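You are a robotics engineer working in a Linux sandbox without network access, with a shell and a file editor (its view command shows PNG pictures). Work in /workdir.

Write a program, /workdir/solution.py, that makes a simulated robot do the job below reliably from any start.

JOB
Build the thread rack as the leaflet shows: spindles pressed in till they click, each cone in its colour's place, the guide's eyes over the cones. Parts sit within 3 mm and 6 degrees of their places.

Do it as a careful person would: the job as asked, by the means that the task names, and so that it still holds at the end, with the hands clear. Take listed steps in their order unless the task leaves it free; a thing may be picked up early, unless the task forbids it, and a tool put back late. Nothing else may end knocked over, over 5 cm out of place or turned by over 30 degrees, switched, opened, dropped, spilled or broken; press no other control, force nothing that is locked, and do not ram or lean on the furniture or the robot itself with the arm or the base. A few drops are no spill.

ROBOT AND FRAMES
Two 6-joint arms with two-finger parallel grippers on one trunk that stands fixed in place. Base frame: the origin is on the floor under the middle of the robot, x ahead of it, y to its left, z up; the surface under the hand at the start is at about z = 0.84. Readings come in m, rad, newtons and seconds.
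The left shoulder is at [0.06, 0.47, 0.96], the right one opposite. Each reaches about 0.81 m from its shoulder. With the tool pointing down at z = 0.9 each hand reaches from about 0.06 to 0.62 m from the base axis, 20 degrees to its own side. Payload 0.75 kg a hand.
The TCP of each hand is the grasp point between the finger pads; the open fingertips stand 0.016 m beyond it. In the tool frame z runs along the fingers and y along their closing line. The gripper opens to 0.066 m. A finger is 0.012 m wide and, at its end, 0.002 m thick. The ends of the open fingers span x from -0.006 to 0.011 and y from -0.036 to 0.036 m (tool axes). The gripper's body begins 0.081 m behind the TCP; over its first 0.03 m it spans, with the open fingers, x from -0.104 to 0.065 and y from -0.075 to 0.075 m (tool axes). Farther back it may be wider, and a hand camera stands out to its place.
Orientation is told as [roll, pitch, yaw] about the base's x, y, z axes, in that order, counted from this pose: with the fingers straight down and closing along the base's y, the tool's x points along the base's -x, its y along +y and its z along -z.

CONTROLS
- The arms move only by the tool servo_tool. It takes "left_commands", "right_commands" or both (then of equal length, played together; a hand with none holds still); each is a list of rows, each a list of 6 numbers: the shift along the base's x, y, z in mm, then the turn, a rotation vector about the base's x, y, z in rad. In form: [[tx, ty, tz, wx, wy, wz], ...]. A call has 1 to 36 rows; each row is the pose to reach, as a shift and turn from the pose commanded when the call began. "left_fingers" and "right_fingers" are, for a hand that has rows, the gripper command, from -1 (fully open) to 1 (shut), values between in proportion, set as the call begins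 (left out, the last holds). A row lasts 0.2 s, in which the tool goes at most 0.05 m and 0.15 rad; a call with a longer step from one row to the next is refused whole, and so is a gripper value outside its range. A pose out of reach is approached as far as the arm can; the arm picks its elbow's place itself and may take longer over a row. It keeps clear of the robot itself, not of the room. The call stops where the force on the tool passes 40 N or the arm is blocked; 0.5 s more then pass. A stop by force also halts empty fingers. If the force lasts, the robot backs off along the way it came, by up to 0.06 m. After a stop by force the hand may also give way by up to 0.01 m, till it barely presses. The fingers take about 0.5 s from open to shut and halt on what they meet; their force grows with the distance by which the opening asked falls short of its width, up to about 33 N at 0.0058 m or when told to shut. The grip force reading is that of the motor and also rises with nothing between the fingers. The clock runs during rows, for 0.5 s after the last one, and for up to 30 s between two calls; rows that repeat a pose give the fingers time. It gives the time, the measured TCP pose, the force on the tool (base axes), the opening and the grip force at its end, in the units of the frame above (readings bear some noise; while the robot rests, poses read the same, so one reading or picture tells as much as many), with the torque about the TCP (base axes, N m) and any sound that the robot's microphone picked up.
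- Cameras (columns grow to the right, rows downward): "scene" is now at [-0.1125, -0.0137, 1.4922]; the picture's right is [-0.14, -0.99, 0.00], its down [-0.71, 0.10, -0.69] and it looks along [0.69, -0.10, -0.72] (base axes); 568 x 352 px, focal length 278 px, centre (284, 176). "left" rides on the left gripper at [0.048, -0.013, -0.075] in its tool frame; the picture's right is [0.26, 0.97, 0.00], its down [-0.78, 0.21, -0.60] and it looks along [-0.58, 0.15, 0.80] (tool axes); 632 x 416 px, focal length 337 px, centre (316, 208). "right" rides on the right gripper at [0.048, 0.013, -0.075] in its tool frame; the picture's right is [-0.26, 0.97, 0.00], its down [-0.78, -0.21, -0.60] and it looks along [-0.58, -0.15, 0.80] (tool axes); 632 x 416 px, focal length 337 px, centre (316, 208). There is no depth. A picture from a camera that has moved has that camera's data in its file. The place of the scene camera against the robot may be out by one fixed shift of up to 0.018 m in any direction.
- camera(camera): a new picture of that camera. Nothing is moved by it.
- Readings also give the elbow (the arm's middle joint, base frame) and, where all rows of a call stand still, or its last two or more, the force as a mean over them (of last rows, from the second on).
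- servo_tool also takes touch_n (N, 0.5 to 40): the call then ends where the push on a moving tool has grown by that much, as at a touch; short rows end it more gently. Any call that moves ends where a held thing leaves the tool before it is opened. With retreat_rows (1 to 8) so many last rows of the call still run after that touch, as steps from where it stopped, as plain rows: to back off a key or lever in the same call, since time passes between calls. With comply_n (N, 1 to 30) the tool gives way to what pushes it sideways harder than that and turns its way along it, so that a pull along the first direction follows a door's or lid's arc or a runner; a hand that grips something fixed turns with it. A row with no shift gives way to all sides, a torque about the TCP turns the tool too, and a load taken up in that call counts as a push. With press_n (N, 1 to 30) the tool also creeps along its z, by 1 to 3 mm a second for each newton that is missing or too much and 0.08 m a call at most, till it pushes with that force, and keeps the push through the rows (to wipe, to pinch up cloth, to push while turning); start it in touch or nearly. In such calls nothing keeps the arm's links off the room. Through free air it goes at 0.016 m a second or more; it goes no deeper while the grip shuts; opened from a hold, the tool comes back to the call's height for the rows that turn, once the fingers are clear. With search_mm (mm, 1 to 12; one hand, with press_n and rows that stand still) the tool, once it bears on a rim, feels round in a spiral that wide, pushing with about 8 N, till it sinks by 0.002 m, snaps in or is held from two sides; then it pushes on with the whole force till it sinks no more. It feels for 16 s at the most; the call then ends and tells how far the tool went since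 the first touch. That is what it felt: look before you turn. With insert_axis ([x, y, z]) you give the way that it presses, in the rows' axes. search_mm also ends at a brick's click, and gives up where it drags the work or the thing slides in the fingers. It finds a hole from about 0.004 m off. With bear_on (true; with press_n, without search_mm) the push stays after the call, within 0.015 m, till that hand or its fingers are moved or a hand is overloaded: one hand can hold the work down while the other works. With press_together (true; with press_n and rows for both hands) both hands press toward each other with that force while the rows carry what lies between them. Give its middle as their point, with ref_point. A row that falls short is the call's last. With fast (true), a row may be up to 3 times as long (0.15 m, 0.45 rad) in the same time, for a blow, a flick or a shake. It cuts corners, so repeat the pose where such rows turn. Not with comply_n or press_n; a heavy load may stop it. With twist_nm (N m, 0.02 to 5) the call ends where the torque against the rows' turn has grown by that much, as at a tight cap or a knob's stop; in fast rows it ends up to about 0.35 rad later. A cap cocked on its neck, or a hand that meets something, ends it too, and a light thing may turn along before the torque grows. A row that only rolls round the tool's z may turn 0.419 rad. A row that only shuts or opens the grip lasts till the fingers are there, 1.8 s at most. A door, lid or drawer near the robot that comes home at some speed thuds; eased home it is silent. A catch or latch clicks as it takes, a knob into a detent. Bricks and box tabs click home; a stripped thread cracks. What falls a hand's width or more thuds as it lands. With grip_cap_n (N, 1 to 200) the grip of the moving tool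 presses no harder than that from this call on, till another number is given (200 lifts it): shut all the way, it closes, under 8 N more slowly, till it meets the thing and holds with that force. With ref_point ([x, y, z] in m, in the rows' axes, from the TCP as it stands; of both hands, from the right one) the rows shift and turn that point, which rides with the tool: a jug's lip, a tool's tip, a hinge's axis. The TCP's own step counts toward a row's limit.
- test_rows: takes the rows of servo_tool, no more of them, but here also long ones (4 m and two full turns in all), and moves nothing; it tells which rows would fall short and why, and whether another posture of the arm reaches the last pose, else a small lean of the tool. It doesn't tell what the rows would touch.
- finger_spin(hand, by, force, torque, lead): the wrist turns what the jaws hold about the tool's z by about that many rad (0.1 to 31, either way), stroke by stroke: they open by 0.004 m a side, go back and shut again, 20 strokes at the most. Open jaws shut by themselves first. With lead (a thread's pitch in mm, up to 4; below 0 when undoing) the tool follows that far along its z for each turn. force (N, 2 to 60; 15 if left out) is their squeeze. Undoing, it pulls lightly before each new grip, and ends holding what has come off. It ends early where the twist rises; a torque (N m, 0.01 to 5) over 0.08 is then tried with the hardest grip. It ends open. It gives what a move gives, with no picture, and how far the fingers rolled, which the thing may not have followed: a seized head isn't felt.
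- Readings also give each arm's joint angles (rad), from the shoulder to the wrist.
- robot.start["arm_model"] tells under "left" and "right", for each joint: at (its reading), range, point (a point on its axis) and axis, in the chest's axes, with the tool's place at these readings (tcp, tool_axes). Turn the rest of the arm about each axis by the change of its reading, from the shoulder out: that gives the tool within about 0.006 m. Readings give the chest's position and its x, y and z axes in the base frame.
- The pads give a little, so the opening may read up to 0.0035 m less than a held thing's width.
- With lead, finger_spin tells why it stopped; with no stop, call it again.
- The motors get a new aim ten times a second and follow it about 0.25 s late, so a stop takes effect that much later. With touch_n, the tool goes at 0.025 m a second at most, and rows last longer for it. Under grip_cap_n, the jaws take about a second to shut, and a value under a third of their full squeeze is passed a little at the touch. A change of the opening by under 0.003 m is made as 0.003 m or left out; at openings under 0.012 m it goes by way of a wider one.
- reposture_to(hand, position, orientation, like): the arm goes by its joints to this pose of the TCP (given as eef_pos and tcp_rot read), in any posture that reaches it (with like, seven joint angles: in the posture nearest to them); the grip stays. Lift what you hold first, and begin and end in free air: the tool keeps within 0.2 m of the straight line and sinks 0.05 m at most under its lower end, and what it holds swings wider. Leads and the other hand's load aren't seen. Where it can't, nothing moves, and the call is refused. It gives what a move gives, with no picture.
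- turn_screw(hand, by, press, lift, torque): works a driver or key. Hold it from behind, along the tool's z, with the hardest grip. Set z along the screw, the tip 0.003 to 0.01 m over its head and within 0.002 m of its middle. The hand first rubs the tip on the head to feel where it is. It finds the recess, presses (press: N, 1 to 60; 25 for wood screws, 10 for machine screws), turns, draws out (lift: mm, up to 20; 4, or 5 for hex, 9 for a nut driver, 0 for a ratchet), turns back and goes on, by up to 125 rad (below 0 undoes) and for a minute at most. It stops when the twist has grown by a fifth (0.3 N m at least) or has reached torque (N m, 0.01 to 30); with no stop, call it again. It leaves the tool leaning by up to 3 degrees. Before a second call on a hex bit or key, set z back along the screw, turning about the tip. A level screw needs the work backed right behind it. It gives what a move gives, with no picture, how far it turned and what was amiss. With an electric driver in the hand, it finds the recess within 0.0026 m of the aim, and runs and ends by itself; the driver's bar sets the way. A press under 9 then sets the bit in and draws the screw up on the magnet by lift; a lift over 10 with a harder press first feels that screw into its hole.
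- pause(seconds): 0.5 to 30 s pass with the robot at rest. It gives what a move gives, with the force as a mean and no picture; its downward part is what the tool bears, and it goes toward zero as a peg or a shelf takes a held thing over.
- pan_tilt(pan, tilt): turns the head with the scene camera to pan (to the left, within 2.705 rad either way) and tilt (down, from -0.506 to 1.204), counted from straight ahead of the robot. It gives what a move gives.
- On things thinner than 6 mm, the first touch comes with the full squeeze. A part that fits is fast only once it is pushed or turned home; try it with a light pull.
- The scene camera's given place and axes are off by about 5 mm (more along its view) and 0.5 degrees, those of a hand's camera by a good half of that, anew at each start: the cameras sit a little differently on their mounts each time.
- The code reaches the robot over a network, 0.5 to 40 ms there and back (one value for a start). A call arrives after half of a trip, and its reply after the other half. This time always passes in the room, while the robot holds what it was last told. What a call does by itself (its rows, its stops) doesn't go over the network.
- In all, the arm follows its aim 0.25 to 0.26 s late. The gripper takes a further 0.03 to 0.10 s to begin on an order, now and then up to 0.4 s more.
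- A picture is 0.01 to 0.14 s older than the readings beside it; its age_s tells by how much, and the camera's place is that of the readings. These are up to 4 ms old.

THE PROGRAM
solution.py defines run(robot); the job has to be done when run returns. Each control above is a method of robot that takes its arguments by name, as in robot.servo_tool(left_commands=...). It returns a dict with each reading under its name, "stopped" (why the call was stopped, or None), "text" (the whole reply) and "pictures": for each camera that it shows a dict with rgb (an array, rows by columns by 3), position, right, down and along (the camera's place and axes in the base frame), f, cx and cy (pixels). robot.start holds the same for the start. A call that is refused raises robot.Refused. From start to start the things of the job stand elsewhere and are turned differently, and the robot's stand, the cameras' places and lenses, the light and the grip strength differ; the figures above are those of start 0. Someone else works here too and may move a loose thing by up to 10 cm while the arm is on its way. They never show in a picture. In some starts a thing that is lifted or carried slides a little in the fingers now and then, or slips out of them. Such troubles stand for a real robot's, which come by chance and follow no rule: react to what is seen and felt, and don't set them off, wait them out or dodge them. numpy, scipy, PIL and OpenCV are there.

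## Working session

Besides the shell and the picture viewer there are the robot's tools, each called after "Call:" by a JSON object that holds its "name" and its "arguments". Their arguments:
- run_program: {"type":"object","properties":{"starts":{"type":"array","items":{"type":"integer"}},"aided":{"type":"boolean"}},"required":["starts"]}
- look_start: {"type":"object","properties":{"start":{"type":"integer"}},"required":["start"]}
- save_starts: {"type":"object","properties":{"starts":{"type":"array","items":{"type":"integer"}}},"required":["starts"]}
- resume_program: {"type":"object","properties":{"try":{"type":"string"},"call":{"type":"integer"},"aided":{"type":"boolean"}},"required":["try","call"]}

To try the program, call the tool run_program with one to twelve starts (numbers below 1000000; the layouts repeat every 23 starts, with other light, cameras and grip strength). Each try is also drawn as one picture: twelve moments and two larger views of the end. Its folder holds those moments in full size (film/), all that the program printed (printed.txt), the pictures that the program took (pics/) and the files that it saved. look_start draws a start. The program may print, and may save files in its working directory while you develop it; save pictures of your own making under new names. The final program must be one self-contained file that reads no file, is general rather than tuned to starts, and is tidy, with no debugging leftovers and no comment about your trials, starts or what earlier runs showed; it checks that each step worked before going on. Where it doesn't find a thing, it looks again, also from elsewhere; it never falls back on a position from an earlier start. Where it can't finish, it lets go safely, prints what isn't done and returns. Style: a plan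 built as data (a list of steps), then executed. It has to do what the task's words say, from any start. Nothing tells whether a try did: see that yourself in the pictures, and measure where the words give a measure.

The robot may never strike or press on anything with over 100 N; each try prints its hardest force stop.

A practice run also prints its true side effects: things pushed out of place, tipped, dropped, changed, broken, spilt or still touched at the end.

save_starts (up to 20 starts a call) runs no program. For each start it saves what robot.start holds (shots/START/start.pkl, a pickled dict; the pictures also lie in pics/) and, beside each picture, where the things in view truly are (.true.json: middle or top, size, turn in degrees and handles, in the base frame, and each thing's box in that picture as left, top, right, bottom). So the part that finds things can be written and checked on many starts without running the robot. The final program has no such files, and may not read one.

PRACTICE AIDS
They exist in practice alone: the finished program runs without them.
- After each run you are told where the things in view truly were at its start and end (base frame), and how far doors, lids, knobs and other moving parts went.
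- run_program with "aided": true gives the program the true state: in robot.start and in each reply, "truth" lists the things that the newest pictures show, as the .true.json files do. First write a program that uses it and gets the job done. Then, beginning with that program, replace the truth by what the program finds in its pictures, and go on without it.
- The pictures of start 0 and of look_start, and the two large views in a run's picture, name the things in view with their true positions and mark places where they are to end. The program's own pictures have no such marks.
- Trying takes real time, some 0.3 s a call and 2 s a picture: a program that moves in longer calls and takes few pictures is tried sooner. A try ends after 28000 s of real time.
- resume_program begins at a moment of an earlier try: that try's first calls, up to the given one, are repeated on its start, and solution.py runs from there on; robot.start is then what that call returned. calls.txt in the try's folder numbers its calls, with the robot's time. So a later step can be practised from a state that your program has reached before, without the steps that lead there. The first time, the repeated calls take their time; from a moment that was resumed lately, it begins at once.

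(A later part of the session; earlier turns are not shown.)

```bash
cd /workdir && cat src/f_arm.py src/g_cell.py
```

```text
# ---------------------------------------------------------------------------
# An arm: its calibration, and moves that allow for the softness and friction of its joints
# ---------------------------------------------------------------------------
class Trouble(Exception):
    """A step did not go as meant."""


JOINT_SIGNS = {"left": np.array([-1, 1, 1, -1, 1, -1]), "right": np.ones(6)}
JOINT_OFFSET_DOUBT = np.full(6, 0.025)
JOINT_SAG_DOUBT = np.array([0, 0.004, 0.005, 0.03, 0.03, 0.03])
JOINT_PLAY_DOUBT = np.array([0, 0, 0, 0.008, 0.008, 0.008])
NEARBY_DOUBT = doubts(0.7, 0.25)
SAG = np.array([0, 0.0036, 0.0033, 0.018, 0.014, 0.0])
FRICTION = np.array([0.005, 0.004, 0.004, 0.005, 0.005, 0.005])
LOAD_FRICTION = np.array([0, 0.0018, 0.0018, 0, 0, 0])
SOFTNESS = np.array([0.0036, 0.0036, 0.0033, 0.018, 0.014, 0.014])


class Arm(Body):
    """Its pose is where the tool truly is; q are the joint angles as read."""
    known = True

    def __init__(self, robot, belief, name):
        super().__init__(belief, name)
        self.robot, self.side = robot, SIDES[name]
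        self.shoulder = SHOULDER * [1, self.side, 1]
        self.errors = belief.add(np.r_[JOINT_OFFSET_DOUBT, JOINT_SAG_DOUBT, JOINT_PLAY_DOUBT])
        belief.fade(self.part, 0, np.diag(NEARBY_DOUBT ** 2))
        self.fingers = {side: Body(belief, "finger", FINGERS[side], 1.0 * MM) for side in (1, -1)}
        self.q = self.planned = self.aim = self.held = self.grip = self.partner = self.way_out = None
        self.trim, self.heard, self.pose_key, self.last_pose = np.zeros(3), "", None, None
        self.read(robot.start)
        self.camera = Body(belief, name)
        self.camera.put(self.pose @ camera_mount(self.side), doubts((2, 2, 3.5), 0.35), self)

    # -- calibration --
    def error_terms(self, q):
        load = weight_torques(self.shoulder, q)
        return np.stack([np.ones_like(load), load, np.tanh(load / 0.05)], -2)

    def bend(self, q):
        return (self.error_terms(q) * self.belief.value[self.errors].reshape(3, 6)).sum(-2)

    def tool(self, q):
        return links(self.shoulder, q + self.bend(q))[0] @ small_move(self.belief.value[self.part])

    def angles_for(self, poses):
        true = joint_angles(self.shoulder, np.asarray(poses) @ inverse(small_move(self.belief.value[self.part])))
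        return true - self.bend(true - self.bend(true))

    @property
    def pose(self):
        key = (self.q.tobytes(), self.belief.value[self.part.start:self.errors.stop].tobytes())
        if key != self.pose_key:
            self.pose_key, self.last_pose = key, self.tool(self.q)
        return self.last_pose

    def sway(self):
        out = np.zeros((6, len(self.belief.value)))
        twists = joint_twists(self.shoulder, self.q + self.bend(self.q))
        out[:, self.errors] = np.tile(twists.T, 3) * self.error_terms(self.q).ravel()
        out[:, self.part] = adjoint(self.pose)
        return out

    def read(self, reply):
        """Takes over the readings of a reply."""
        rotation = Rotation.from_euler("xyz", reply[self.name + "_tcp_rot"]).as_matrix() @ TOOL_DOWN
        q = joint_angles(self.shoulder, pose(reply[self.name + "_eef_pos"], rotation))
        if self.q is not None:
            self.belief.fade(self.part, math.exp(-norm(q - self.q) / 0.8 - 0.003), np.diag(NEARBY_DOUBT ** 2))
        self.q, self.width = q, reply[self.name + "_gripper_width"]
        self.force, self.squeeze = np.array(reply[self.name + "_force"]), reply[self.name + "_finger_force"]
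        for side, finger in self.fingers.items():
            finger.put(self.pose @ pose((0, side * self.width / 2, 0)), doubts((0.1, 0.3, 0.1), 0.2), self)

    def solids(self, q=None, width=None):
        """(shape, pose) of the palm, the camera's case, the limbs and, last, the two fingers."""
        q, width = self.q if q is None else q, self.width if width is None else width
        tool, _, points = links(self.shoulder, q + self.bend(q))
        return ([(PALM, tool), (CAMERA_CASES[self.side], tool)]
                + [(ball, pose(at)) for ball, at in zip(LIMB_BALLS, LIMB_WEIGHTS @ points)]
                + [(FINGERS[side], tool @ pose((0, side * width / 2, 0))) for side in (1, -1)])

    # -- moves --
    def take_reply(self, reply):
        self.read(reply)
        self.partner.read(reply)
        self.heard += str(reply.get("heard") or "")
        return reply

    def lead(self, q, way):
        """How far a joint's aim must lie beyond q for it to stay (way 0) or to move (way 1 or -1)."""
        load = weight_torques(self.shoulder, q)
        return -SAG * load + way * (FRICTION + LOAD_FRICTION * np.abs(load))

    def reset_aim(self):
        """Makes the aim known again after a call that left it open. The tool must be in free air."""
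        aim = self.q + self.lead(self.q, 0)
        tool = links(self.shoulder, aim)[0]
        angles = Rotation.from_matrix(tool[:3, :3] @ TOOL_DOWN).as_euler("xyz")
        self.take_reply(self.robot.reposture_to(
            hand=self.name, position=tool[:3, 3].tolist(), orientation=angles.tolist(),
            like=np.insert(aim * JOINT_SIGNS[self.name], 2, 0).tolist()))
        self.aim, self.planned = tool, self.q

    def send(self, aims, opening=None):
        """Plays tool poses as rows, in as many calls as they need."""
        poses = [self.aim]
        for aim in aims:
            step = gap(poses[-1], aim)
            poses += between(poses[-1], aim, int(max(norm(step[:3]) / 0.048, norm(step[3:]) / 0.125)) + 1)
        fingers = {} if opening is None else {self.name + "_fingers": float(np.clip(1 - 2 * opening / WIDEST, -1, 1))}
        poses.pop(0)
        while poses:
            rows = np.array([gap(self.aim, p) for p in poses[:36]]) * [1000, 1000, 1000, 1, 1, 1]
            rows = rows[:np.argmax(np.r_[norm(rows[:, 3:]) > 1.6, True])]
            reply = self.take_reply(self.robot.servo_tool(**{self.name + "_commands": rows.tolist()}, **fingers))
            if reply["stopped"]:
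                self.aim, self.planned = links(self.shoulder, self.q)[0], self.q
                raise Trouble(f"the {self.name} arm was stopped: {reply['stopped']}")
            if "out of reach" in reply["text"]:
                self.aim, self.planned = links(self.shoulder, self.q + self.lead(self.q, 0))[0], self.q
                raise Trouble(f"the {self.name} arm fell short")
            self.aim, poses = poses[len(rows) - 1], poses[len(rows):]

    def follow(self, path, opening=None):
        """Goes through closely spaced joint angles without looking at the readings on the way."""
        ways = np.tanh(np.diff(path, axis=0, prepend=[self.q]) / 0.002)
        self.send(links(self.shoulder, path + self.lead(path, ways))[0], opening)
        self.planned, self.trim = path[-1], np.zeros(3)

    def slide(self, goal, opening=None):
        """Moves the tool along a straight line, slowly, in one go."""
        start = self.tool(self.planned)
        count = int(norm(gap(start, goal) * [1, 1, 1, 0.15, 0.15, 0.15]) / (8 * MM)) + 1
        self.follow(self.reachable(between(start, goal, count)), opening)

    def reachable(self, poses):
        q = self.angles_for(poses)
        if joint_room(q).min() < -0.04:
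            raise Trouble(f"the {self.name} arm does not reach")
        return q

    def step(self, goal):
        """One short move that also takes out what the last one missed. The waist would stick on a
        small turn and then jump, so the wrist makes up for it."""
        plan, aim = self.reachable(goal), moved(goal, self.trim)
        q, behind = self.angles_for(aim), (plan - self.q) * (LOAD_FRICTION > 0)
        way = np.tanh((plan - self.planned) / 0.001 + (behind - np.clip(behind, -0.003, 0.003)) / 0.003)
        off = q[0] - self.q[0]
        way[0] = 0.6 * np.sign(off) * (abs(off) > 0.006)
        if not way[0]:
            sideways = np.cross(UP, apply(aim, [0, 0, -HAND]) - self.shoulder)
            q = self.angles_for(moved(aim, 0, np.cross(aim[:3, Z], sideways) * off / HAND))
        self.send([links(self.shoulder, q + self.lead(q, way))[0]])
        self.planned, miss = plan, goal[:3, 3] - self.pose[:3, 3]
        if not way[0]:
            self.trim = np.clip(self.trim + 0.5 * miss, -5 * MM, 5 * MM)
        return miss

    def glide(self, goal, stride):
        """Moves the tool along a straight line in corrected steps. False if something holds it up."""
        start = self.tool(self.planned)
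        way = goal[:3, 3] - start[:3, 3]
        for target in between(start, goal, int(norm(way) / stride) + 1):
            lag = self.step(target) @ unit(way)
            if lag > 11 * MM or (lag > 4 * MM and self.force[Z] * unit(way)[Z] < -7):
                return False
        return True

    def settle(self, goal, play):
        """Takes out what is left of a miss; play is what may stay of it, along x, y and z."""
        for _ in range(3):
            if norm((goal[:3, 3] - self.pose[:3, 3]) / play) > 1:
                self.step(goal)

    def push(self, tool, point, force):
        """Bears straight down through a point, with the tool kept over this pose."""
        q = self.reachable(lifted(tool, self.pose[Z, 3] - tool[Z, 3]))
        torques = joint_twists(self.shoulder, q) @ np.r_[-force * UP, np.cross(point, -force * UP)]
        self.send([links(self.shoulder, q + self.lead(q, 0) + SOFTNESS * torques)[0]] * 2)
        self.planned, self.trim = self.q, np.zeros(3)

    def set_fingers(self, opening):
        self.send([self.aim] * 4, opening)

    @property
    def clicked(self):
        return self.heard.rfind("snap") > self.heard.rfind("pop")
# ---------------------------------------------------------------------------
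# The work cell: what stands where, and how the arms get about in it
# ---------------------------------------------------------------------------
TRAVEL_ROOM = 22 * MM
PARKED = np.array([0.3, -0.5, 1.65])


class Thing(Body):
    """A thing on the table; depth is how far it must rise to come free of its parent."""

    def __init__(self, belief, name, kind):
        super().__init__(belief, name, kind.shape)
        self.kind, self.depth, self.mounted = kind, 0.0, False


@functools.cache
def hand_skin(side, width):
    """Points all over a hand whose fingers stand this many millimetres apart."""
    finger = np.vstack([s.skin(spacing * MM) for s, spacing in zip(FINGERS[1].solids, (5, 11, 14))])
    finger[:, Y] += width * MM / 2
    body = [s.skin(14 * MM) for s in PALM.solids + CAMERA_CASES[side].solids]
    return np.vstack([finger, finger * [1, -1, 1], *body])


def clearance(arm, q, width, obstacles, load=None):
    """Least distance from the obstacles for each set of joint angles; load is (shape, pose in the tool)."""
    q = np.atleast_2d(q)
    tools, _, joints = links(arm.shoulder, q + arm.bend(q))
    skin = hand_skin(arm.side, round(width / MM))
    margins = np.minimum(0.07 * norm(skin[:, [X, Z]] - [0.004, 0.016]), 0.008)
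    if load:
        skin = np.vstack([skin, apply(load[1], load[0].skin)])
        margins = np.pad(margins, (0, len(skin) - len(margins)))
    hand = skin @ np.swapaxes(tools[:, :3, :3], 1, 2) + tools[:, None, :3, 3]
    room = norm(hand[:, ::8, :2] - arm.shoulder[:2]).min(1) - 0.12
    limb_radii = np.array([ball.solids[0].r for ball in LIMB_BALLS[2:]]) + 0.008
    for points, sizes in ((hand, margins), (LIMB_WEIGHTS[2:] @ joints, limb_radii)):
        low, high = points.min(1), points.max(1)
        for shape, where in obstacles:
            corners, rim = apply(where, shape.corners), 0.03 + sizes.max()
            box = corners.min(0) - rim, corners.max(0) + rim
            near = np.flatnonzero(((high > box[0]) & (low < box[1])).all(1))
            i, k = np.nonzero(((points[near] > box[0]) & (points[near] < box[1])).all(2))
            if len(i):
                np.minimum.at(room, near[i], shape.distance(apply(inverse(where), points[near[i], k])) - sizes[k])
    return np.minimum(room, 0.03)


def joint_path(arm, corners):
    """Joint angles, a row apart, along straight legs, slow at both ends."""
    fine = np.vstack([corners[:1]] + [np.linspace(a, b, 41)[1:] for a, b in zip(corners, corners[1:])])
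    places = links(arm.shoulder, fine)[0][:, :3, 3]
    reach, spin = (0.026, 0.09) if arm.held else (0.034, 0.115)
    rows = np.maximum(norm(np.diff(places, axis=0)) / reach, norm(np.diff(fine, axis=0)) / spin)
    rows = np.r_[0, np.cumsum(rows + 1e-9)]
    ramp = np.arange(1, int(rows[-1]) + 5)
    pace = np.cumsum(np.minimum(1, np.minimum(ramp, ramp[::-1]) / 4))
    return np.array([np.interp(pace / pace[-1] * rows[-1], rows, joint) for joint in fine.T]).T


class Cell:
    def __init__(self, robot):
        self.robot, self.belief = robot, Belief()
        self.arms = [Arm(robot, self.belief, name) for name in SIDES]
        self.arms[0].partner, self.arms[1].partner = self.arms[::-1]
        self.things, self.furniture = [], [(DECK, pose()), (TABLE_TOP, pose((0.4, 0, BOARD_TOP)))]
        self.board = self.add("board", Kind(BOARD, floor=True))
        self.dice = np.random.default_rng(0)

    def add(self, name, kind):
        self.things.append(Thing(self.belief, name, kind))
        return self.things[-1]

    @property
    def located(self):
        return [thing for thing in self.things if thing.known]

    @property
    def placed(self):
        """The located things, and the missing ones at their likeliest places."""
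        return [thing for thing in self.things if thing.offset is not None]

    def obstacles(self, *without):
        return self.furniture + [(thing.shape, thing.pose) for thing in self.placed if thing not in without]

    def detours(self, arm, start, goal):
        """Sets of joint angles to pass through on a way, the plainest first."""
        def raised(q, height, back=0.0):
            return np.clip(arm.angles_for(lifted(backed(arm.tool(q), back), height)), LOWEST, HIGHEST)

        def nudged(q):
            return raised(q, *self.dice.uniform(0, 0.05, 2) * self.dice.integers(0, 2, 2))

        def drawn_back(q, angle):
            return np.clip(q + [0, -angle, 0.6 * angle, 0, 0, 0], LOWEST, HIGHEST)

        yield []
        for height in (0.03, 0.07, 0.12, 0.2):
            yield [raised((start + goal) / 2, height)]
            yield [raised(start, height), raised(goal, height)]
            yield [drawn_back(start, 3 * height), drawn_back(goal, 3 * height)]
        for _ in range(60):
            vias = [drawn_back(raised(q, self.dice.uniform(0, 0.1)), self.dice.uniform(0, 0.8)) for q in (start, goal)]
            vias = [np.clip(q + self.dice.normal(0, 0.12, 6), LOWEST, HIGHEST) for q in vias]
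            yield [nudged(start), *vias, nudged(goal)]

    def route(self, arm, goal, width):
        """A path with room to spare all the way, failing that the roomiest one that is free, or None."""
        obstacles = self.obstacles(arm.held) + arm.partner.solids()
        load = arm.held and (arm.held.shape, inverse(arm.pose) @ arm.held.pose)
        ends = clearance(arm, [arm.q, goal], width, obstacles, load)
        if ends[1] < -1 * MM:
            return None
        best, most = None, 0.0
        for vias in self.detours(arm, arm.q, goal):
            path = joint_path(arm, [arm.q, *vias, goal])
            places = links(arm.shoulder, np.vstack([arm.q, path]))[0][:, :3, 3]
            gone = np.cumsum(norm(np.diff(places, axis=0)))
            needed = np.minimum(TRAVEL_ROOM, np.minimum(ends[0] + 0.15 * gone, ends[1] + 0.15 * (gone[-1] - gone)))
            room = clearance(arm, path, width, obstacles, load) + 2.5 * MM
            if (room > needed).all():
                return path
            spare = np.min((room - np.minimum(needed, 9 * MM))[room <= needed])
            if spare > most:
                best, most = path, spare
        return best

    def travel(self, arm, goal, opening=None):
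        """Takes an arm to these joint angles, after the other arm has made way if need be."""
        width = max(arm.width, opening or 0)
        path = self.route(arm, goal, width)
        if path is None and not arm.partner.held and self.park(arm.partner):
            path = self.route(arm, goal, width)
        if path is None:
            raise Trouble(f"the {arm.name} arm has no free way")
        arm.follow(path, opening)

    def park(self, arm):
        """Draws an arm back to its own side. Tells whether it had to move."""
        goal = np.r_[PARKED * [arm.side, 1, 1], np.clip(arm.q[3], -0.6, 0.6), 1.0, arm.q[5]]
        if norm(goal[:3] - arm.q[:3]) < 0.1:
            return False
        path = self.route(arm, np.clip(goal, LOWEST, HIGHEST), arm.width)
        if path is None:
            raise Trouble(f"the {arm.name} arm has no free way back")
        arm.follow(path)
        return True

    def make_way(self, arm, q, width):
        """Parks the other arm if it is idle and near where this one is about to work."""
        if not arm.partner.held and clearance(arm, q, width, arm.partner.solids()).min() < 20 * MM:
            self.park(arm.partner)
```

```bash
cd /workdir && cat src/h_lookout.py src/i_kinds.py
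```

```text
# ---------------------------------------------------------------------------
# Looking round the cell, and finding things in it
# ---------------------------------------------------------------------------
FOUND_RATINGS = (0.65, 0.45)
SEARCH_AREA = np.array([[0.2, -0.85], [0.8, 0.65]])
SWEEP = [(x, y) for y in (0, 200, -200, 420, -420) for x in (-80, 130)]
SLID_DOUBT = doubts((3, 0.5, 3), (2, 4, 2))


class Lookout(Cell):
    def __init__(self, robot):
        super().__init__(robot)
        self.head = Body(self.belief, "scene")
        self.fingers = [finger for arm in self.arms for finger in arm.fingers.values()]

    def blockers(self, view, *without):
        """All that may hide things in a view, as (shape, pose, margin)."""
        limbs = [(*solid, 8 * MM) for arm in self.arms if arm is not view.arm for solid in arm.solids()[:-2]]
        return limbs + [(b.shape, b.pose, b.rim) for b in self.located + self.fingers if b not in without]

    def snapshot(self, arm):
        camera = arm.camera if arm else self.head
        picture = self.robot.camera(camera=camera.name)["pictures"][camera.name]
        if camera.offset is None:
            axes = Rotation.from_matrix(np.c_[picture["right"], picture["down"], picture["along"]]).as_matrix()
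            camera.put(pose(picture["position"], axes), doubts(10, 0.5))
        return View(picture, camera, arm)

    def study(self, view, bodies, fresh=()):
        """Fits bodies to a picture; view.sights tells how well each was seen."""
        view.sights.update(observe(view, bodies, self.blockers(view, *bodies), fresh))

    def look(self, arm=None):
        """Takes a picture with a hand's camera or, with no arm, the head's, and brings the belief up to it."""
        view = self.snapshot(arm)
        self.study(view, self.placed + (self.fingers if arm else []))
        loose = [thing for thing in self.placed if thing.kind.loose and not thing.mounted
                 and thing.parent not in self.arms]
        for thing in loose:
            thing.missing = view.misses(thing, 0.6) or (thing.missing and not view.sees(thing, 0.6))
        doubted = [thing for thing in loose if view.misses(thing, 0.6) and view.sees(thing)]
        self.seek(view)
        for thing in doubted:
            thing.missing = False
        return view

    def vantage(self, arm, points, distances, steepness, obstacles):
        """Joint angles from which a hand's camera sees most of these points, at about this angle from above."""
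        target, mount = points.mean(0), inverse(arm.pose) @ arm.camera.pose
        outward = heading(target - arm.shoulder)
        tools = []
        for distance, aside, tilt in itertools.product(distances, range(-75, 76, 15), range(5, 111, 10)):
            axes = grip_axes(outward + aside * DEG, tilt * DEG)
            tools.append(pose(target - axes @ apply(mount, unit([0, -0.22, 1]) * distance), axes))
        tools = np.array(tools)
        q = arm.angles_for(tools)
        tools, q = tools[joint_room(q) > 0.05], q[joint_room(q) > 0.05]
        eyes = tools @ mount
        sight = target - eyes[:, :3, 3]
        cost = (np.abs(np.arccos(-unit(sight)[:, Z]) - steepness) + 4 * np.abs(norm(sight) - distances[0])
                + 0.08 * norm(q - arm.q))
        best = np.argsort(cost)[:120]
        if len(best):
            best = best[clearance(arm, q[best], WIDEST, obstacles) > TRAVEL_ROOM - 2 * MM][:30]
        for i in best:
            local = apply(inverse(eyes[i]), points)
            hidden = (np.abs(local[:, :2]) > local[:, 2:] * [0.88, 0.56]).any(1)
            for shape, where in obstacles + arm.solids(q[i], WIDEST)[-2:]:
                back = inverse(where)
                hidden |= shape.hides(apply(back, points), apply(back, eyes[i, :3, 3]), 0)
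            cost[i] += 3 * hidden.mean()
        return q[min(best, key=cost.__getitem__)] if len(best) else None

    def inspect(self, arm, spot, steepness=0.2):
        """Looks at a spot with a hand's camera. Returns the view, or None if the hand cannot get there."""
        q = self.vantage(arm, np.atleast_2d(spot), (0.3, 0.24, 0.36), steepness, self.obstacles())
        if q is None:
            return None
        self.make_way(arm, q, WIDEST)
        path = self.route(arm, q, WIDEST)
        if path is None:
            return None
        arm.follow(path, WIDEST)
        return self.look(arm)

    def find_board(self, view):
        """Locates the board by its mat."""
        xs, ys = (np.arange(*ends, 4 * MM) for ends in SEARCH_AREA.T)
        ground = np.dstack([*np.meshgrid(xs, ys, indexing="ij"), np.full((len(xs), len(ys)), BOARD_TOP)])
        mat = cv2.remap(view.likeness(MAT_TINT), view.project(ground).astype(np.float32), None, cv2.INTER_LINEAR) > 0.2
        labels, count = ndimage.label(ndimage.binary_opening(ndimage.binary_closing(mat, iterations=2), iterations=2))
        for label in range(1, count + 1):
            centre, sides, angle = cv2.minAreaRect((ground[labels == label, :2] / MM).astype(np.float32))
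            if norm(np.sort(sides) * MM - 2 * BOARD_HALF) < 0.06:
                yaw = wrap(angle * DEG + (sides[0] > sides[1]) * math.pi / 2, math.pi)
                where = pose([*np.array(centre) * MM, BOARD_TOP], rot(Z, yaw))
                self.board.put(where, doubts((50, 50, 0.2), (0.05, 0.05, 3)))
                return True
        return False

    def resting(self, shape, rotation, spot):
        """How a shape rests with its middle over a spot, and the doubts of that pose."""
        board = self.board.pose
        local = apply(inverse(board), [*spot[:2], 0])[:2]
        axis = np.argmax(np.abs(local) - BOARD_HALF)
        outside, outward = abs(local[axis]) - BOARD_HALF[axis], board[:3, axis] * np.sign(local[axis])
        corners = (shape.corners - shape.middle) @ rotation.T
        reach, height = -(corners @ outward).min(), BOARD_TOP if outside < 0 else TABLE
        if 0 < outside < reach - 2 * MM:
            tip = turn(np.cross(UP, outward) * math.atan2(BOARD_TOP - TABLE, reach + outside))
            rotation, corners = tip @ rotation, corners @ tip.T
        where = pose([*spot[:2], height - corners[:, Z].min()] - rotation @ shape.middle, rotation)
        on_edge = -8 * MM < outside < reach + 6 * MM
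        return where, doubts((8, 8, 4), (12, 12, 10)) if on_edge else doubts((8, 8, 0.3), (0.3, 0.3, 10))

    def seeds(self, view, kind):
        """Pixels at which a thing of this kind may be: they have its colour and nothing known explains them."""
        likeness = view.likeness(kind.tint)
        rows, columns = np.indices(likeness.shape)
        ground = view.point_at(np.dstack([columns, rows]), BOARD_TOP + kind.anchor[Z])
        local = apply(inverse(self.board.pose), ground)[..., :2]
        likeness *= ((local > kind.area[0]) & (local < kind.area[1])).all(2)
        rows, columns = np.nonzero(likeness > 0.05)
        for shape, where, margin in self.blockers(view, self.board):
            back = inverse(where)
            hidden = shape.hides(apply(back, ground[rows, columns]), apply(back, view.camera.pose[:3, 3]),
                                 margin + 2 * MM)
            likeness[rows[hidden], columns[hidden]] = 0
        radius = view.focal * kind.girth / 2 / (view.camera.pose[Z, 3] - BOARD_TOP)
        likeness = cv2.GaussianBlur(likeness, (0, 0), max(0.5 * radius, 0.8))
        found = []
        while len(found) < 7 and likeness.max() > 0.15:
            found.append(np.unravel_index(likeness.argmax(), likeness.shape)[::-1])
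            cv2.circle(likeness, tuple(map(int, found[-1])), int(2 * radius + 4), 0, -1)
        return found

    def guesses(self, view, kind):
        """(rating, pose, doubts) for a thing of this kind at each seed, the best first."""
        shape, found = kind.shape, []
        own_fingers = [(*solid, 1 * MM) for solid in view.arm.solids()[-2:]] if view.arm else []

        def placed(pixel, rotation):
            height = BOARD_TOP + kind.anchor[Z]
            for _ in range(2):
                middle = view.point_at(pixel, height) + rotation @ (shape.middle - kind.anchor)
                where, deviations = self.resting(shape, rotation, middle)
                height = apply(where, kind.anchor)[Z]
            return where, deviations

        for seed in self.seeds(view, kind):
            rated = []
            for rotation in kind.stances:
                where, _ = placed(seed, rotation)
                pixels, normals, depth, _ = view.lay_out(view.trace(shape, where, own_fingers), where)
                if len(pixels) >= 12:
                    score, shift = view.slide(pixels, normals, int(0.7 * view.focal * shape.size / depth.mean()) + 2)[0]
                    where, deviations = placed(seed + shift, rotation)
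                    rated.append((score * kind.plausibility(view, where), where, deviations))
            found += sorted(rated, key=lambda guess: -guess[0])[:3]
        return sorted(found, key=lambda guess: -guess[0])

    def try_guess(self, view, thing, where, deviations, about=None):
        """Fits a thing from a guessed pose and rates the fit; the belief is left as it was."""
        kept = self.belief.value.copy(), self.belief.cov.copy(), thing.parent, thing.offset, thing.missing
        blockers = self.blockers(view, thing)
        self.belief.cov[:] = 0
        thing.put(where, deviations, about=pose(apply(where, thing.shape.middle)) if about is None else about)
        support, count = observe(view, [thing], blockers, [thing])[thing]
        where = thing.pose
        self.belief.value, self.belief.cov, thing.parent, thing.offset, thing.missing = kept
        return support * min(1, count / 25), where

    def seek(self, view):
        """Seeks all lost things in a picture, first the plain ones, which may hide part of the others."""
        kinds = dict.fromkeys(thing.kind for thing in self.things if thing.kind.stances)
        for needed, kind in itertools.product(FOUND_RATINGS, kinds):
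            lost = [thing for thing in self.things if thing.kind is kind and not thing.known and not thing.mounted]
            if not lost:
                continue
            tried = []
            for _, where, deviations in self.guesses(view, kind)[:2 * len(lost) + 3]:
                support, where = self.try_guess(view, lost[0], where, deviations)
                tried.append((support * kind.plausibility(view, where), where, deviations))
            for rating, where, deviations in sorted(tried, key=lambda guess: -guess[0]):
                skin, middle = apply(where, kind.shape.skin), apply(where, kind.shape.middle)
                overlap = min(t.shape.distance(apply(inverse(t.pose), skin)).min() for t in self.located)
                if not lost or rating < needed or overlap < -8 * MM:
                    continue
                thing = min(lost, key=lambda t: 0.2 if t.offset is None else norm(t.middle - middle))
                if not view.sees(thing) or rating > view.sights[thing][0] * kind.plausibility(view, thing.pose) + 0.08:
                    lost.remove(thing)
                    thing.put(where, deviations * [4, 4, 1, 1, 1, 1], about=pose(middle))
                    self.study(view, [thing], [thing])

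    def refit_held(self, view, arm):
        """Finds a thing anew that may have slid or swung in the fingers."""
        thing, blockers, guesses = arm.held, self.blockers(view, arm.held), []
        for angle in range(-30, 31, 3):
            where = arm.pose @ pose(rotation=rot(Y, angle * DEG)) @ inverse(arm.pose) @ thing.pose
            pixels, normals, _, rates = view.lay_out(view.trace(thing.shape, where, blockers), where)
            if len(pixels) >= 12:
                plane = arm.pose[:3, [X, Z]]
                slopes = rates[..., :3].mean(0) @ plane
                for score, shift in view.slide(pixels, normals, 45, 1)[:2]:
                    slid = plane @ np.linalg.solve(slopes.T @ slopes + 600 ** 2 * np.eye(2), slopes.T @ shift)
                    guesses.append((score - 4 * norm(slid), moved(where, slid)))
        guesses.sort(key=lambda guess: -guess[0])
        tried = [self.try_guess(view, thing, where, SLID_DOUBT, arm.pose) for _, where in guesses[:4]]
        rating, where = max(tried, key=lambda guess: guess[0], default=(0, None))
        if rating > max(0.45, view.sights[thing][0] + 0.06):
            thing.put(where, SLID_DOUBT, arm, arm.pose)
            self.study(view, [thing], [thing])

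    def turn_head(self, pan, tilt):
        self.robot.pan_tilt(pan=pan, tilt=tilt)
        self.head.offset = None

    def search(self, things):
        """Looks for lost things from one place after another, till one of them is found."""
        last_seen = [thing.middle for thing in things if thing.offset is not None]
        sweep = [apply(self.board.pose, np.array([x, y, 20]) * MM) for x, y in SWEEP]
        for arm in self.arms:
            self.park(arm)
        self.look()
        for spot, steepness in itertools.chain(itertools.product(last_seen, (0.2, 0.6)), zip(sweep, itertools.repeat(0.3))):
            for arm in sorted(self.arms, key=lambda arm: norm(spot - arm.shoulder)):
                if any(thing.known for thing in things):
                    return
                if not arm.held and self.inspect(arm, spot, steepness):
                    break
# ---------------------------------------------------------------------------
# The kinds of things: how they look, rest and are gripped
# ---------------------------------------------------------------------------
TIP_MIDDLE = 4.5
LOWER_TIP, UPPER_TIP = (-0.5, 15.4), (9.5, 16.3)


@dataclasses.dataclass(frozen=True)
class Grip:
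    """A way to grip a thing, in mm and degrees: the point `pinch` (x, z) of the tool goes to the thing's `spot`.
    A grip that `gives` serves to pass the thing to the other hand."""
    spot: tuple
    pinch: tuple
    tilts: range
    best_tilt: float
    width: float
    opening: float
    gives: bool = False
    azimuth: float = 0
    cost: float = 0


@dataclasses.dataclass(frozen=True)
class Hold:
    """The tool's pose in a thing's own axes."""
    pose: np.ndarray
    grip: Grip
    cost: float


@dataclasses.dataclass(frozen=True, eq=False)
class Kind:
    shape: Shape
    grips: tuple = ()
    symmetry: int = 36
    tint: Tint = None
    girth: float = 0.0
    stances: tuple = ()
    rests: tuple = ()
    coloured: slice = dataclasses.field(default_factory=lambda: slice(None))
    area: np.ndarray = dataclasses.field(default_factory=lambda: TABLE_AREA)
    floor: bool = False

    @property
    def loose(self):
        return bool(self.stances or self.grips)

    def anchor(self):
        return np.vstack([solid.corners for solid in self.shape.solids[self.coloured]]).mean(0)

    def turns(self):
        """The turns about its own z that leave the thing as it is."""
        return np.array([pose(rotation=rot(Z, 2 * math.pi * i / self.symmetry)) for i in range(self.symmetry)])

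    def holds(self):
        holds = []
        for grip in self.grips:
            for tilt, camera_below in itertools.product(grip.tilts, (False, True)):
                axes = grip_axes(grip.azimuth * DEG, tilt * DEG) @ rot(Z, math.pi * camera_below)
                pinch = [2 * TIP_MIDDLE - grip.pinch[0] if camera_below else grip.pinch[0], 0, grip.pinch[1]]
                holds.append(Hold(pose((grip.spot - axes @ pinch) * MM, axes), grip,
                                  grip.cost + abs(tilt - grip.best_tilt) / 40 + 1.5 * camera_below))
        return holds

    def plausibility(self, view, where):
        return min(1, 1.6 * view.tinted(self, where)) * (1 if lean(where) < 45 * DEG else 0.85)


def turned(tilt, headings):
    return tuple(rot(Z, a * DEG) @ rot(Y, tilt * DEG) for a in headings)


UPRIGHT = turned(0, [0])
ALL_ROUND = range(0, 360, 15)
BLACK = Tint((-0.07, 0.07, -0.7), (0.13, 0.1, 0.35))
GREY = Tint((-0.09, 0.08, 0.52), (0.08, 0.07, 0.2))
CREAM = Tint((-0.02, -0.04, 0.92), (0.1, 0.1, 0.25))
THREADS = {"red": Tint((0.93, 0.04, -0.2), (0.3, 0.2, 0.5)), "yellow": Tint((0.17, -0.85, 0.3), (0.2, 0.35, 0.6)),
           "blue": Tint((-0.34, 0.6, 0.0), (0.2, 0.2, 0.6))}

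BASE_KIND = Kind(BASE, (), 1, CREAM, 0.11, turned(0, range(-48, 49, 6)), coloured=slice(1),
                 area=np.outer([-0.9, 0.9], BOARD_HALF), floor=True)
SPINDLE_KIND = Kind(SPINDLE, (Grip((0, 0, 36), (3.5, 5), range(25, 86, 5), 45, 10, 32),
                              Grip((0, 0, 54), (3.5, 5), range(25, 86, 5), 45, 10, 32, cost=0.8),
                              Grip((0, 0, 72), (3.5, 5), range(25, 86, 5), 45, 10, 32, cost=2),
                              Grip((3.5, 0, 38), UPPER_TIP, range(40, 86, 5), 60, 10, 28, cost=2)),
                    rests=turned(90, range(0, 360, 90)))
PAD_KIND = Kind(PAD, (Grip((0, 0, 5.5), (1.5, 12), range(0, 61, 5), 25, 55.8, 66),), 36, GREY, 0.05, UPRIGHT, UPRIGHT)
HOLDER_KIND = Kind(HOLDER, (Grip((0, 0, 21), (3, 9), range(0, 91, 6), 30, 33, 56),), 36, BLACK, 0.034,
                   UPRIGHT + turned(97, ALL_ROUND), UPRIGHT)
CONE_KINDS = {colour: Kind(CONE, (Grip((0, 0, 62), (3.5, 6), range(30, 91, 5), 50, 45, 66),), 36, tint, 0.045,
                           UPRIGHT + turned(95.7, ALL_ROUND), UPRIGHT, slice(1, 2)) for colour, tint in THREADS.items()}
MAST_KIND = Kind(MAST, tuple(Grip((x, 0, z), pinch, range(45, 96, 5), 70, 12, 34, gives=z < 150, cost=cost)
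                             for z in (185, 170, 105, 90) for x, pinch, cost in ((0, (3.5, 4), 0), (4.5, UPPER_TIP, 1))),
                 4, rests=turned(90, range(0, 360, 90)))
GUIDE_KIND = Kind(GUIDE, (Grip((2, 0, 13.5), LOWER_TIP, range(20, 56, 5), 45, 21.4, 40),
                          Grip((3, 0, 16.5), LOWER_TIP, range(60, 96, 5), 70, 21.4, 40),
                          Grip((0, 45, 2.5), LOWER_TIP, range(5, 46, 10), 25, 9, 30, gives=True, azimuth=-90),
                          Grip((0, -45, 2.5), LOWER_TIP, range(5, 46, 10), 25, 9, 30, gives=True, azimuth=90)),
                  1, BLACK, 0.018, turned(0, range(-90, 91, 6)), turned(0, (-30, 0, 30)), slice(2))
```

```bash
cd /workdir && cat src/j_planner.py src/l_job.py
```

```text
# ---------------------------------------------------------------------------
# Choosing arms and grips that take a thing from where it is to its seat
# ---------------------------------------------------------------------------
STANDOFF = 55 * MM
HOVER = 20 * MM
DETOUR_COST = 5.0
FAILURE_COST = 2.5


@dataclasses.dataclass(frozen=True)
class Seat:
    """A thing's place in the axes of its host, how far it slides down to it, how well it must be aimed,
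    and the forces to press it home with."""
    host: Thing
    offset: np.ndarray
    depth: float
    play: float
    forces: tuple = ()
    clicks: bool = False

    @property
    def pose(self):
        return self.host.pose @ self.offset


class Station:
    """A pose at which an arm grips or lets go of a thing, and what each hold costs there.
    The fingers may come close to the ground, but keep away from the other obstacles."""

    def __init__(self, arm, kind, holds, where, rise, ground, others, failures):
        self.arm, self.holds, self.where, self.rise, self.others, self.known = arm, holds, where, rise, others, {}
        self.ground, self.slack = ground + [(kind.shape, where)], 1.0 if len(holds) == 1 else 0.0
        self.tools = tools = where @ kind.turns @ np.array([hold.pose for hold in holds])[:, None]
        self.q = q = arm.angles_for([tools, backed(tools, STANDOFF / 2.5), backed(tools, STANDOFF),
                                     pose(UP * rise) @ tools])
        room, sweep = joint_room(q).min(0), np.abs(q - q[0]).max((0, -1))
        self.costs = (6 * np.maximum(0.3 - room, 0) + 4 * np.abs(tools[..., Z, Y]) + sweep
                      + 0.25 * np.abs(q[0, ..., 3]) + 0.1 * np.abs(q[0, ..., 5]))
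        for failed in failures:
            self.costs += FAILURE_COST * (norm(q[0] - failed) < 0.4)
        self.costs[(room < 0.05 - 0.06 * self.slack) | (sweep > 1.1 + 0.2 * self.slack)] = np.inf
        self.bounds = self.costs.min(1)

    def best(self, index):
        """Cost and tool pose of the best way round to use a hold."""
        if index not in self.known:
            usable = np.argsort(self.costs[index])[:max(1, np.isfinite(self.costs[index]).sum())]
            q, opening = self.q[:, index, usable], self.holds[index].grip.opening * MM
            low = clearance(self.arm, q[:3].reshape(-1, 6), opening, self.ground).reshape(3, -1).min(0)
            room = clearance(self.arm, q.reshape(-1, 6), opening, self.others).reshape(4, -1).min(0)
            costs = self.costs[index, usable] + 200 * np.maximum(15 * MM - room, 0)
            costs += (1 - self.slack) * 500 * np.maximum(1 * MM - low, 0)
            costs[(low < -(1 + 4 * self.slack) * MM) | (room < (2 - 3 * self.slack) * MM)] = np.inf
            self.known[index] = costs.min(), self.tools[index, usable[costs.argmin()]]
        return self.known[index]


class InHand:
    """Stands for the station at which a thing was gripped, once it is in the hand."""
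    bounds = np.zeros(1)

    def __init__(self, arm):
        self.arm, self.holds = arm, [Hold(inverse(arm.held.pose) @ arm.pose, arm.grip, 0.0)]

    def best(self, _):
        return 0.0, self.arm.pose


@dataclasses.dataclass
class Leg:
    """One arm carries a thing from one station to the next."""
    cost: float
    source: Station
    target: Station
    index: int

    @property
    def arm(self):
        return self.source.arm

    @property
    def hold(self):
        return self.source.holds[self.index]

    @property
    def end(self):
        """The thing's pose at the target, turned as the hand will have it."""
        return self.target.best(self.index)[1] @ inverse(self.hold.pose)


def cheapest_leg(source, target, giving=(False,)):
    own = np.array([hold.cost if hold.grip.gives in giving else np.inf for hold in source.holds])
    bounds, best = own + source.bounds + target.bounds, Leg(np.inf, source, target, 0)
    for index in np.argsort(bounds):
        if bounds[index] >= best.cost:
            break
        cost = own[index] + source.best(index)[0]
        if cost < best.cost and cost + target.best(index)[0] < best.cost:
            best = Leg(cost + target.best(index)[0], source, target, index)
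    return best


def cost_of(legs):
    return sum(leg.cost for leg in legs) + DETOUR_COST * (len(legs) - 1)


def cheapest(legs):
    return min(legs, key=lambda leg: leg.cost)


class Planner(Lookout):
    def __init__(self, robot):
        super().__init__(robot)
        self.failures = {arm: [] for arm in self.arms}

    def station(self, arm, thing, where, rise, holds=None, extra=(), without=None):
        floors = [other for other in self.placed if other.kind.floor or other is thing.parent]
        ground = self.furniture[:2] + [(floor.shape, floor.pose) for floor in floors]
        others = self.obstacles(thing, without, *floors)[2:] + list(extra)
        return Station(arm, thing.kind, holds or thing.kind.holds, where, rise, ground, others, self.failures[arm])

    def sources(self, thing, without=None):
        """Where each arm would get a thing from."""
        if thing.parent in self.arms:
            return [InHand(thing.parent)]
        rise = HOVER + (thing.depth if thing.parent else 10 * MM)
        return [self.station(arm, thing, thing.pose, rise, without=without) for arm in self.arms]

    def leg_to(self, thing, sources, where, rise, giving=(False,)):
        return cheapest(cheapest_leg(source, self.station(source.arm, thing, where, rise, source.holds), giving)
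                        for source in sources)

    def free_spots(self, thing, shunned=None):
        """Poses in which a thing could rest with room round it, those best in reach first."""
        grid = np.array(list(itertools.product(np.arange(-0.125, 0.12, 0.03), np.arange(-0.51, 0.52, 0.03), [0])))
        spots, found = apply(self.board.pose, grid), []
        for rotation in thing.kind.rests:
            skin = (thinned(thing.shape.skin, 15 * MM) - thing.shape.middle) @ rotation.T
            points = (spots[:, None] + skin - UP * skin[:, Z].min()).reshape(-1, 3)
            room = np.min([other.shape.distance(apply(inverse(other.pose), points)).reshape(len(spots), -1).min(1)
                           for other in self.placed if other not in (thing, self.board)], axis=0)
            on_mat = (np.abs(grid[:, None, :2] + skin[:, :2]) < BOARD_HALF).all(2)
            usable = (room > 10 * MM) & (on_mat.all(1) | ~on_mat.any(1) & (np.abs(grid[:, Y]) > 0.43))
            usable &= (grid[:, X] + skin[:, X].min() > TABLE_AREA[0, X] + 0.02)
            reach = np.array([norm(spots[:, :2] - arm.shoulder[:2]) for arm in self.arms])
            costs = reach.max(0) + 3 * np.maximum(30 * MM - room, 0)
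            if shunned is not None:
                costs += 3 * np.maximum(0.2 - norm(spots - shunned), 0)
            found += [(costs[i], spots[i], rotation) for i in np.flatnonzero(usable)]
        found.sort(key=lambda entry: entry[0])
        return [self.resting(thing.shape, rotation, spot)[0] for _, spot, rotation in found[:400]]

    def relays(self, thing, sources, targets, shunned=None):
        """Ways on which the thing is set down and gripped anew."""
        spots, count = self.free_spots(thing, shunned), 0
        for spot in [spots[i * i // 2] for i in range(1, 28) if i * i // 2 < len(spots)]:
            first = self.leg_to(thing, sources, spot, HOVER, (False, True))
            if first.cost < np.inf:
                middles = [self.station(arm, thing, spot, HOVER) for arm in self.arms]
                legs = [first, cheapest(map(cheapest_leg, middles, targets))]
                if thing.kind.grips[-1].gives and legs[1].cost > DETOUR_COST + 2:
                    legs = min([legs] + [[first] + way for way in self.handovers(thing, middles, targets)], key=cost_of)
                yield legs
                count += cost_of(legs) < np.inf
                if count == 5:
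                    return

    def handovers(self, thing, sources, targets):
        """Ways on which one hand passes the thing to the other in the air."""
        sources = [source for source in sources
                   if any(hold.grip.gives and source.bounds[i] < np.inf for i, hold in enumerate(source.holds))]
        for source, x, y, yaw in itertools.product(sources, (0.38, 0.46), (-0.06, 0.06), (-45, 0, 45)):
            meeting = pose((x, y, 1.06 - thing.shape.height / 2.5), rot(Z, yaw * DEG))
            first = self.leg_to(thing, [source], meeting, 0, (True,))
            if first.cost < np.inf:
                q = first.arm.angles_for(first.target.best(first.index)[1])
                yield [first, self.takeover(thing, first.arm, q, first.end, targets)]

    def takeover(self, thing, giver, q, where, targets):
        """The leg of the hand that takes a thing over from a giver whose joints stand at q."""
        taken = self.station(giver.partner, thing, where, 0, extra=giver.solids(q, 34 * MM))
        return cheapest_leg(taken, targets[self.arms.index(giver.partner)])

    def targets(self, thing, seat):
        return [self.station(arm, thing, seat.pose, seat.depth + HOVER) for arm in self.arms]

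    def plan_legs(self, thing, seat, without=None):
        """The cheapest way to take a thing to its seat, if need be as though another thing were not there."""
        sources = self.sources(thing, without)
        ways = [[self.leg_to(thing, sources, seat.pose, seat.depth + HOVER)]]
        for detours in (self.handovers, self.relays):
            if min(map(cost_of, ways)) > DETOUR_COST + (2 if len(ways) == 1 else 12):
                ways += detours(thing, sources, self.targets(thing, seat))
        return min(ways, key=cost_of)
# ---------------------------------------------------------------------------
# The job
# ---------------------------------------------------------------------------
HEAD_TURNS = [(-0.1, 0.9), (-0.1, 0.8), (0.1, 1.0), (-0.3, 0.9), (0.3, 0.85)]
TRIES = 6
SURVEY_SPOTS = [((0, 250), 0.2), ((-50, 420), 0.1), ((30, 60), 0.5)]


@dataclasses.dataclass(frozen=True)
class Step:
    part: str
    place: str


PLAN = ([Step("spindle", place) for place in ("right", "middle", "left")]
        + [Step("pad", place) for place in ("right", "middle", "left")]
        + [Step("holder", place) for place in ("left", "middle", "right")]
        + [Step("red cone", "left"), Step("yellow cone", "middle"), Step("blue cone", "right"),
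           Step("mast", "socket"), Step("guide", "socket")])


def at(x, y, z=0):
    return pose(np.array([x, y, z]) * MM)


class Job(Handler):
    def __init__(self, robot):
        super().__init__(robot)
        self.base = self.add("base", BASE_KIND)
        self.cones = {colour: self.add(colour + " cone", kind) for colour, kind in CONE_KINDS.items()}
        self.pads, self.holders, self.spindles = ([self.add(name, kind) for _ in HOLE_PLACES] for name, kind in (
            ("pad", PAD_KIND), ("holder", HOLDER_KIND), ("spindle", SPINDLE_KIND)))
        self.guide, self.mast = self.add("guide", GUIDE_KIND), self.add("mast", MAST_KIND)
        self.done = {}
        self.stands = [self.add("stand", Kind(shape)) for shape in (STAND, STAND, STAND, MAST_BLOCK)]

    def map_table(self, view):
        for stand, part, place in zip(self.stands, self.spindles + [self.mast], STAND_PLACES + [MAST_BLOCK_PLACE]):
            stand.put(self.board.pose @ at(*place), doubts(0.1, 0.1), self.board)
            part.put(stand.pose, doubts(0.2, 0.5), stand)
            part.depth = stand.shape.height
        self.study(view, self.located, [self.board])
        self.furniture[1:] = [(TABLE_TOP, self.board.pose), (LEAFLET, self.board.pose @ at(315, -17, -11))]
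        self.seek(view)

    def survey(self):
        for arm in self.arms:
            arm.reset_aim()
            arm.follow(joint_path(arm, [arm.q, arm.q + [0, -0.25, 0, 0, 0, 0]]))
            self.park(arm)
        for pan, tilt in HEAD_TURNS:
            self.turn_head(pan, tilt)
            view = self.snapshot(None)
            if self.find_board(view):
                break
        else:
            raise Trouble("the kit's board is not in sight")
        self.map_table(view)
        for arm in self.arms:
            for (x, y), steepness in SURVEY_SPOTS:
                self.inspect(arm, apply(self.board.pose, np.array([x, y * arm.side, 20]) * MM), steepness)

    def seat(self, step):
        if step.part == "spindle":
            return Seat(self.base, at(*HOLE_PLACES[step.place], 3), 15 * MM, 1 * MM, tuple(range(8, 37, 3)), True)
        if step.part == "mast":
            return Seat(self.base, at(*SOCKET_PLACE, 18), 26 * MM, 1.2 * MM, (6, 10))
        if step.part == "guide":
            return Seat(self.mast, at(0, 0, 180.5), 19.5 * MM, 1.5 * MM, (6, 10))
        height = 15 if step.part == "pad" else 24
        return Seat(self.done[Step("spindle", step.place)], at(0, 0, height), (90 - height) * MM,
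                    (3 if "cone" in step.part else 1.5) * MM)

    def carry_out(self, step):
        """Mounts one part, trying anew after a mishap."""
        seat = self.seat(step)
        things = [thing for thing in self.things if thing.name == step.part and not thing.mounted]
        self.failures = {arm: [] for arm in self.arms}
        self.board.loosen(NUDGED_DOUBT / 4)
        self.look()
        for tries_left in range(TRIES)[::-1]:
            try:
                fallen_home = [] if seat.clicks else [thing for thing in things if self.is_seated(thing, seat)]
                self.done[step] = fallen_home[0] if fallen_home else self.mount(things, seat)
                self.done[step].mounted = True
                return
            except Trouble as trouble:
                print(f"{step.part}, {step.place}: {trouble}")
                self.recover(seat)
                if not tries_left:
                    raise
                self.look()

    def finish(self):
        """Sets down what the hands still hold, and takes them away from the work."""
        for arm in self.arms:
            with contextlib.suppress(Trouble, self.robot.Refused):
                if arm.held:
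                    self.put_aside(arm.held)
        for arm in self.arms * 2:
            with contextlib.suppress(Trouble, self.robot.Refused):
                self.park(arm)


def run(robot):
    job = Job(robot)
    try:
        job.survey()
        for step in PLAN:
            job.carry_out(step)
    except (Trouble, robot.Refused) as trouble:
        print(f"Giving up: {trouble}")
    job.finish()
    undone = [f"{step.part} ({step.place})" for step in PLAN if step not in job.done]
    print("Not done: " + ", ".join(undone) if undone else "The thread rack is built.")
```

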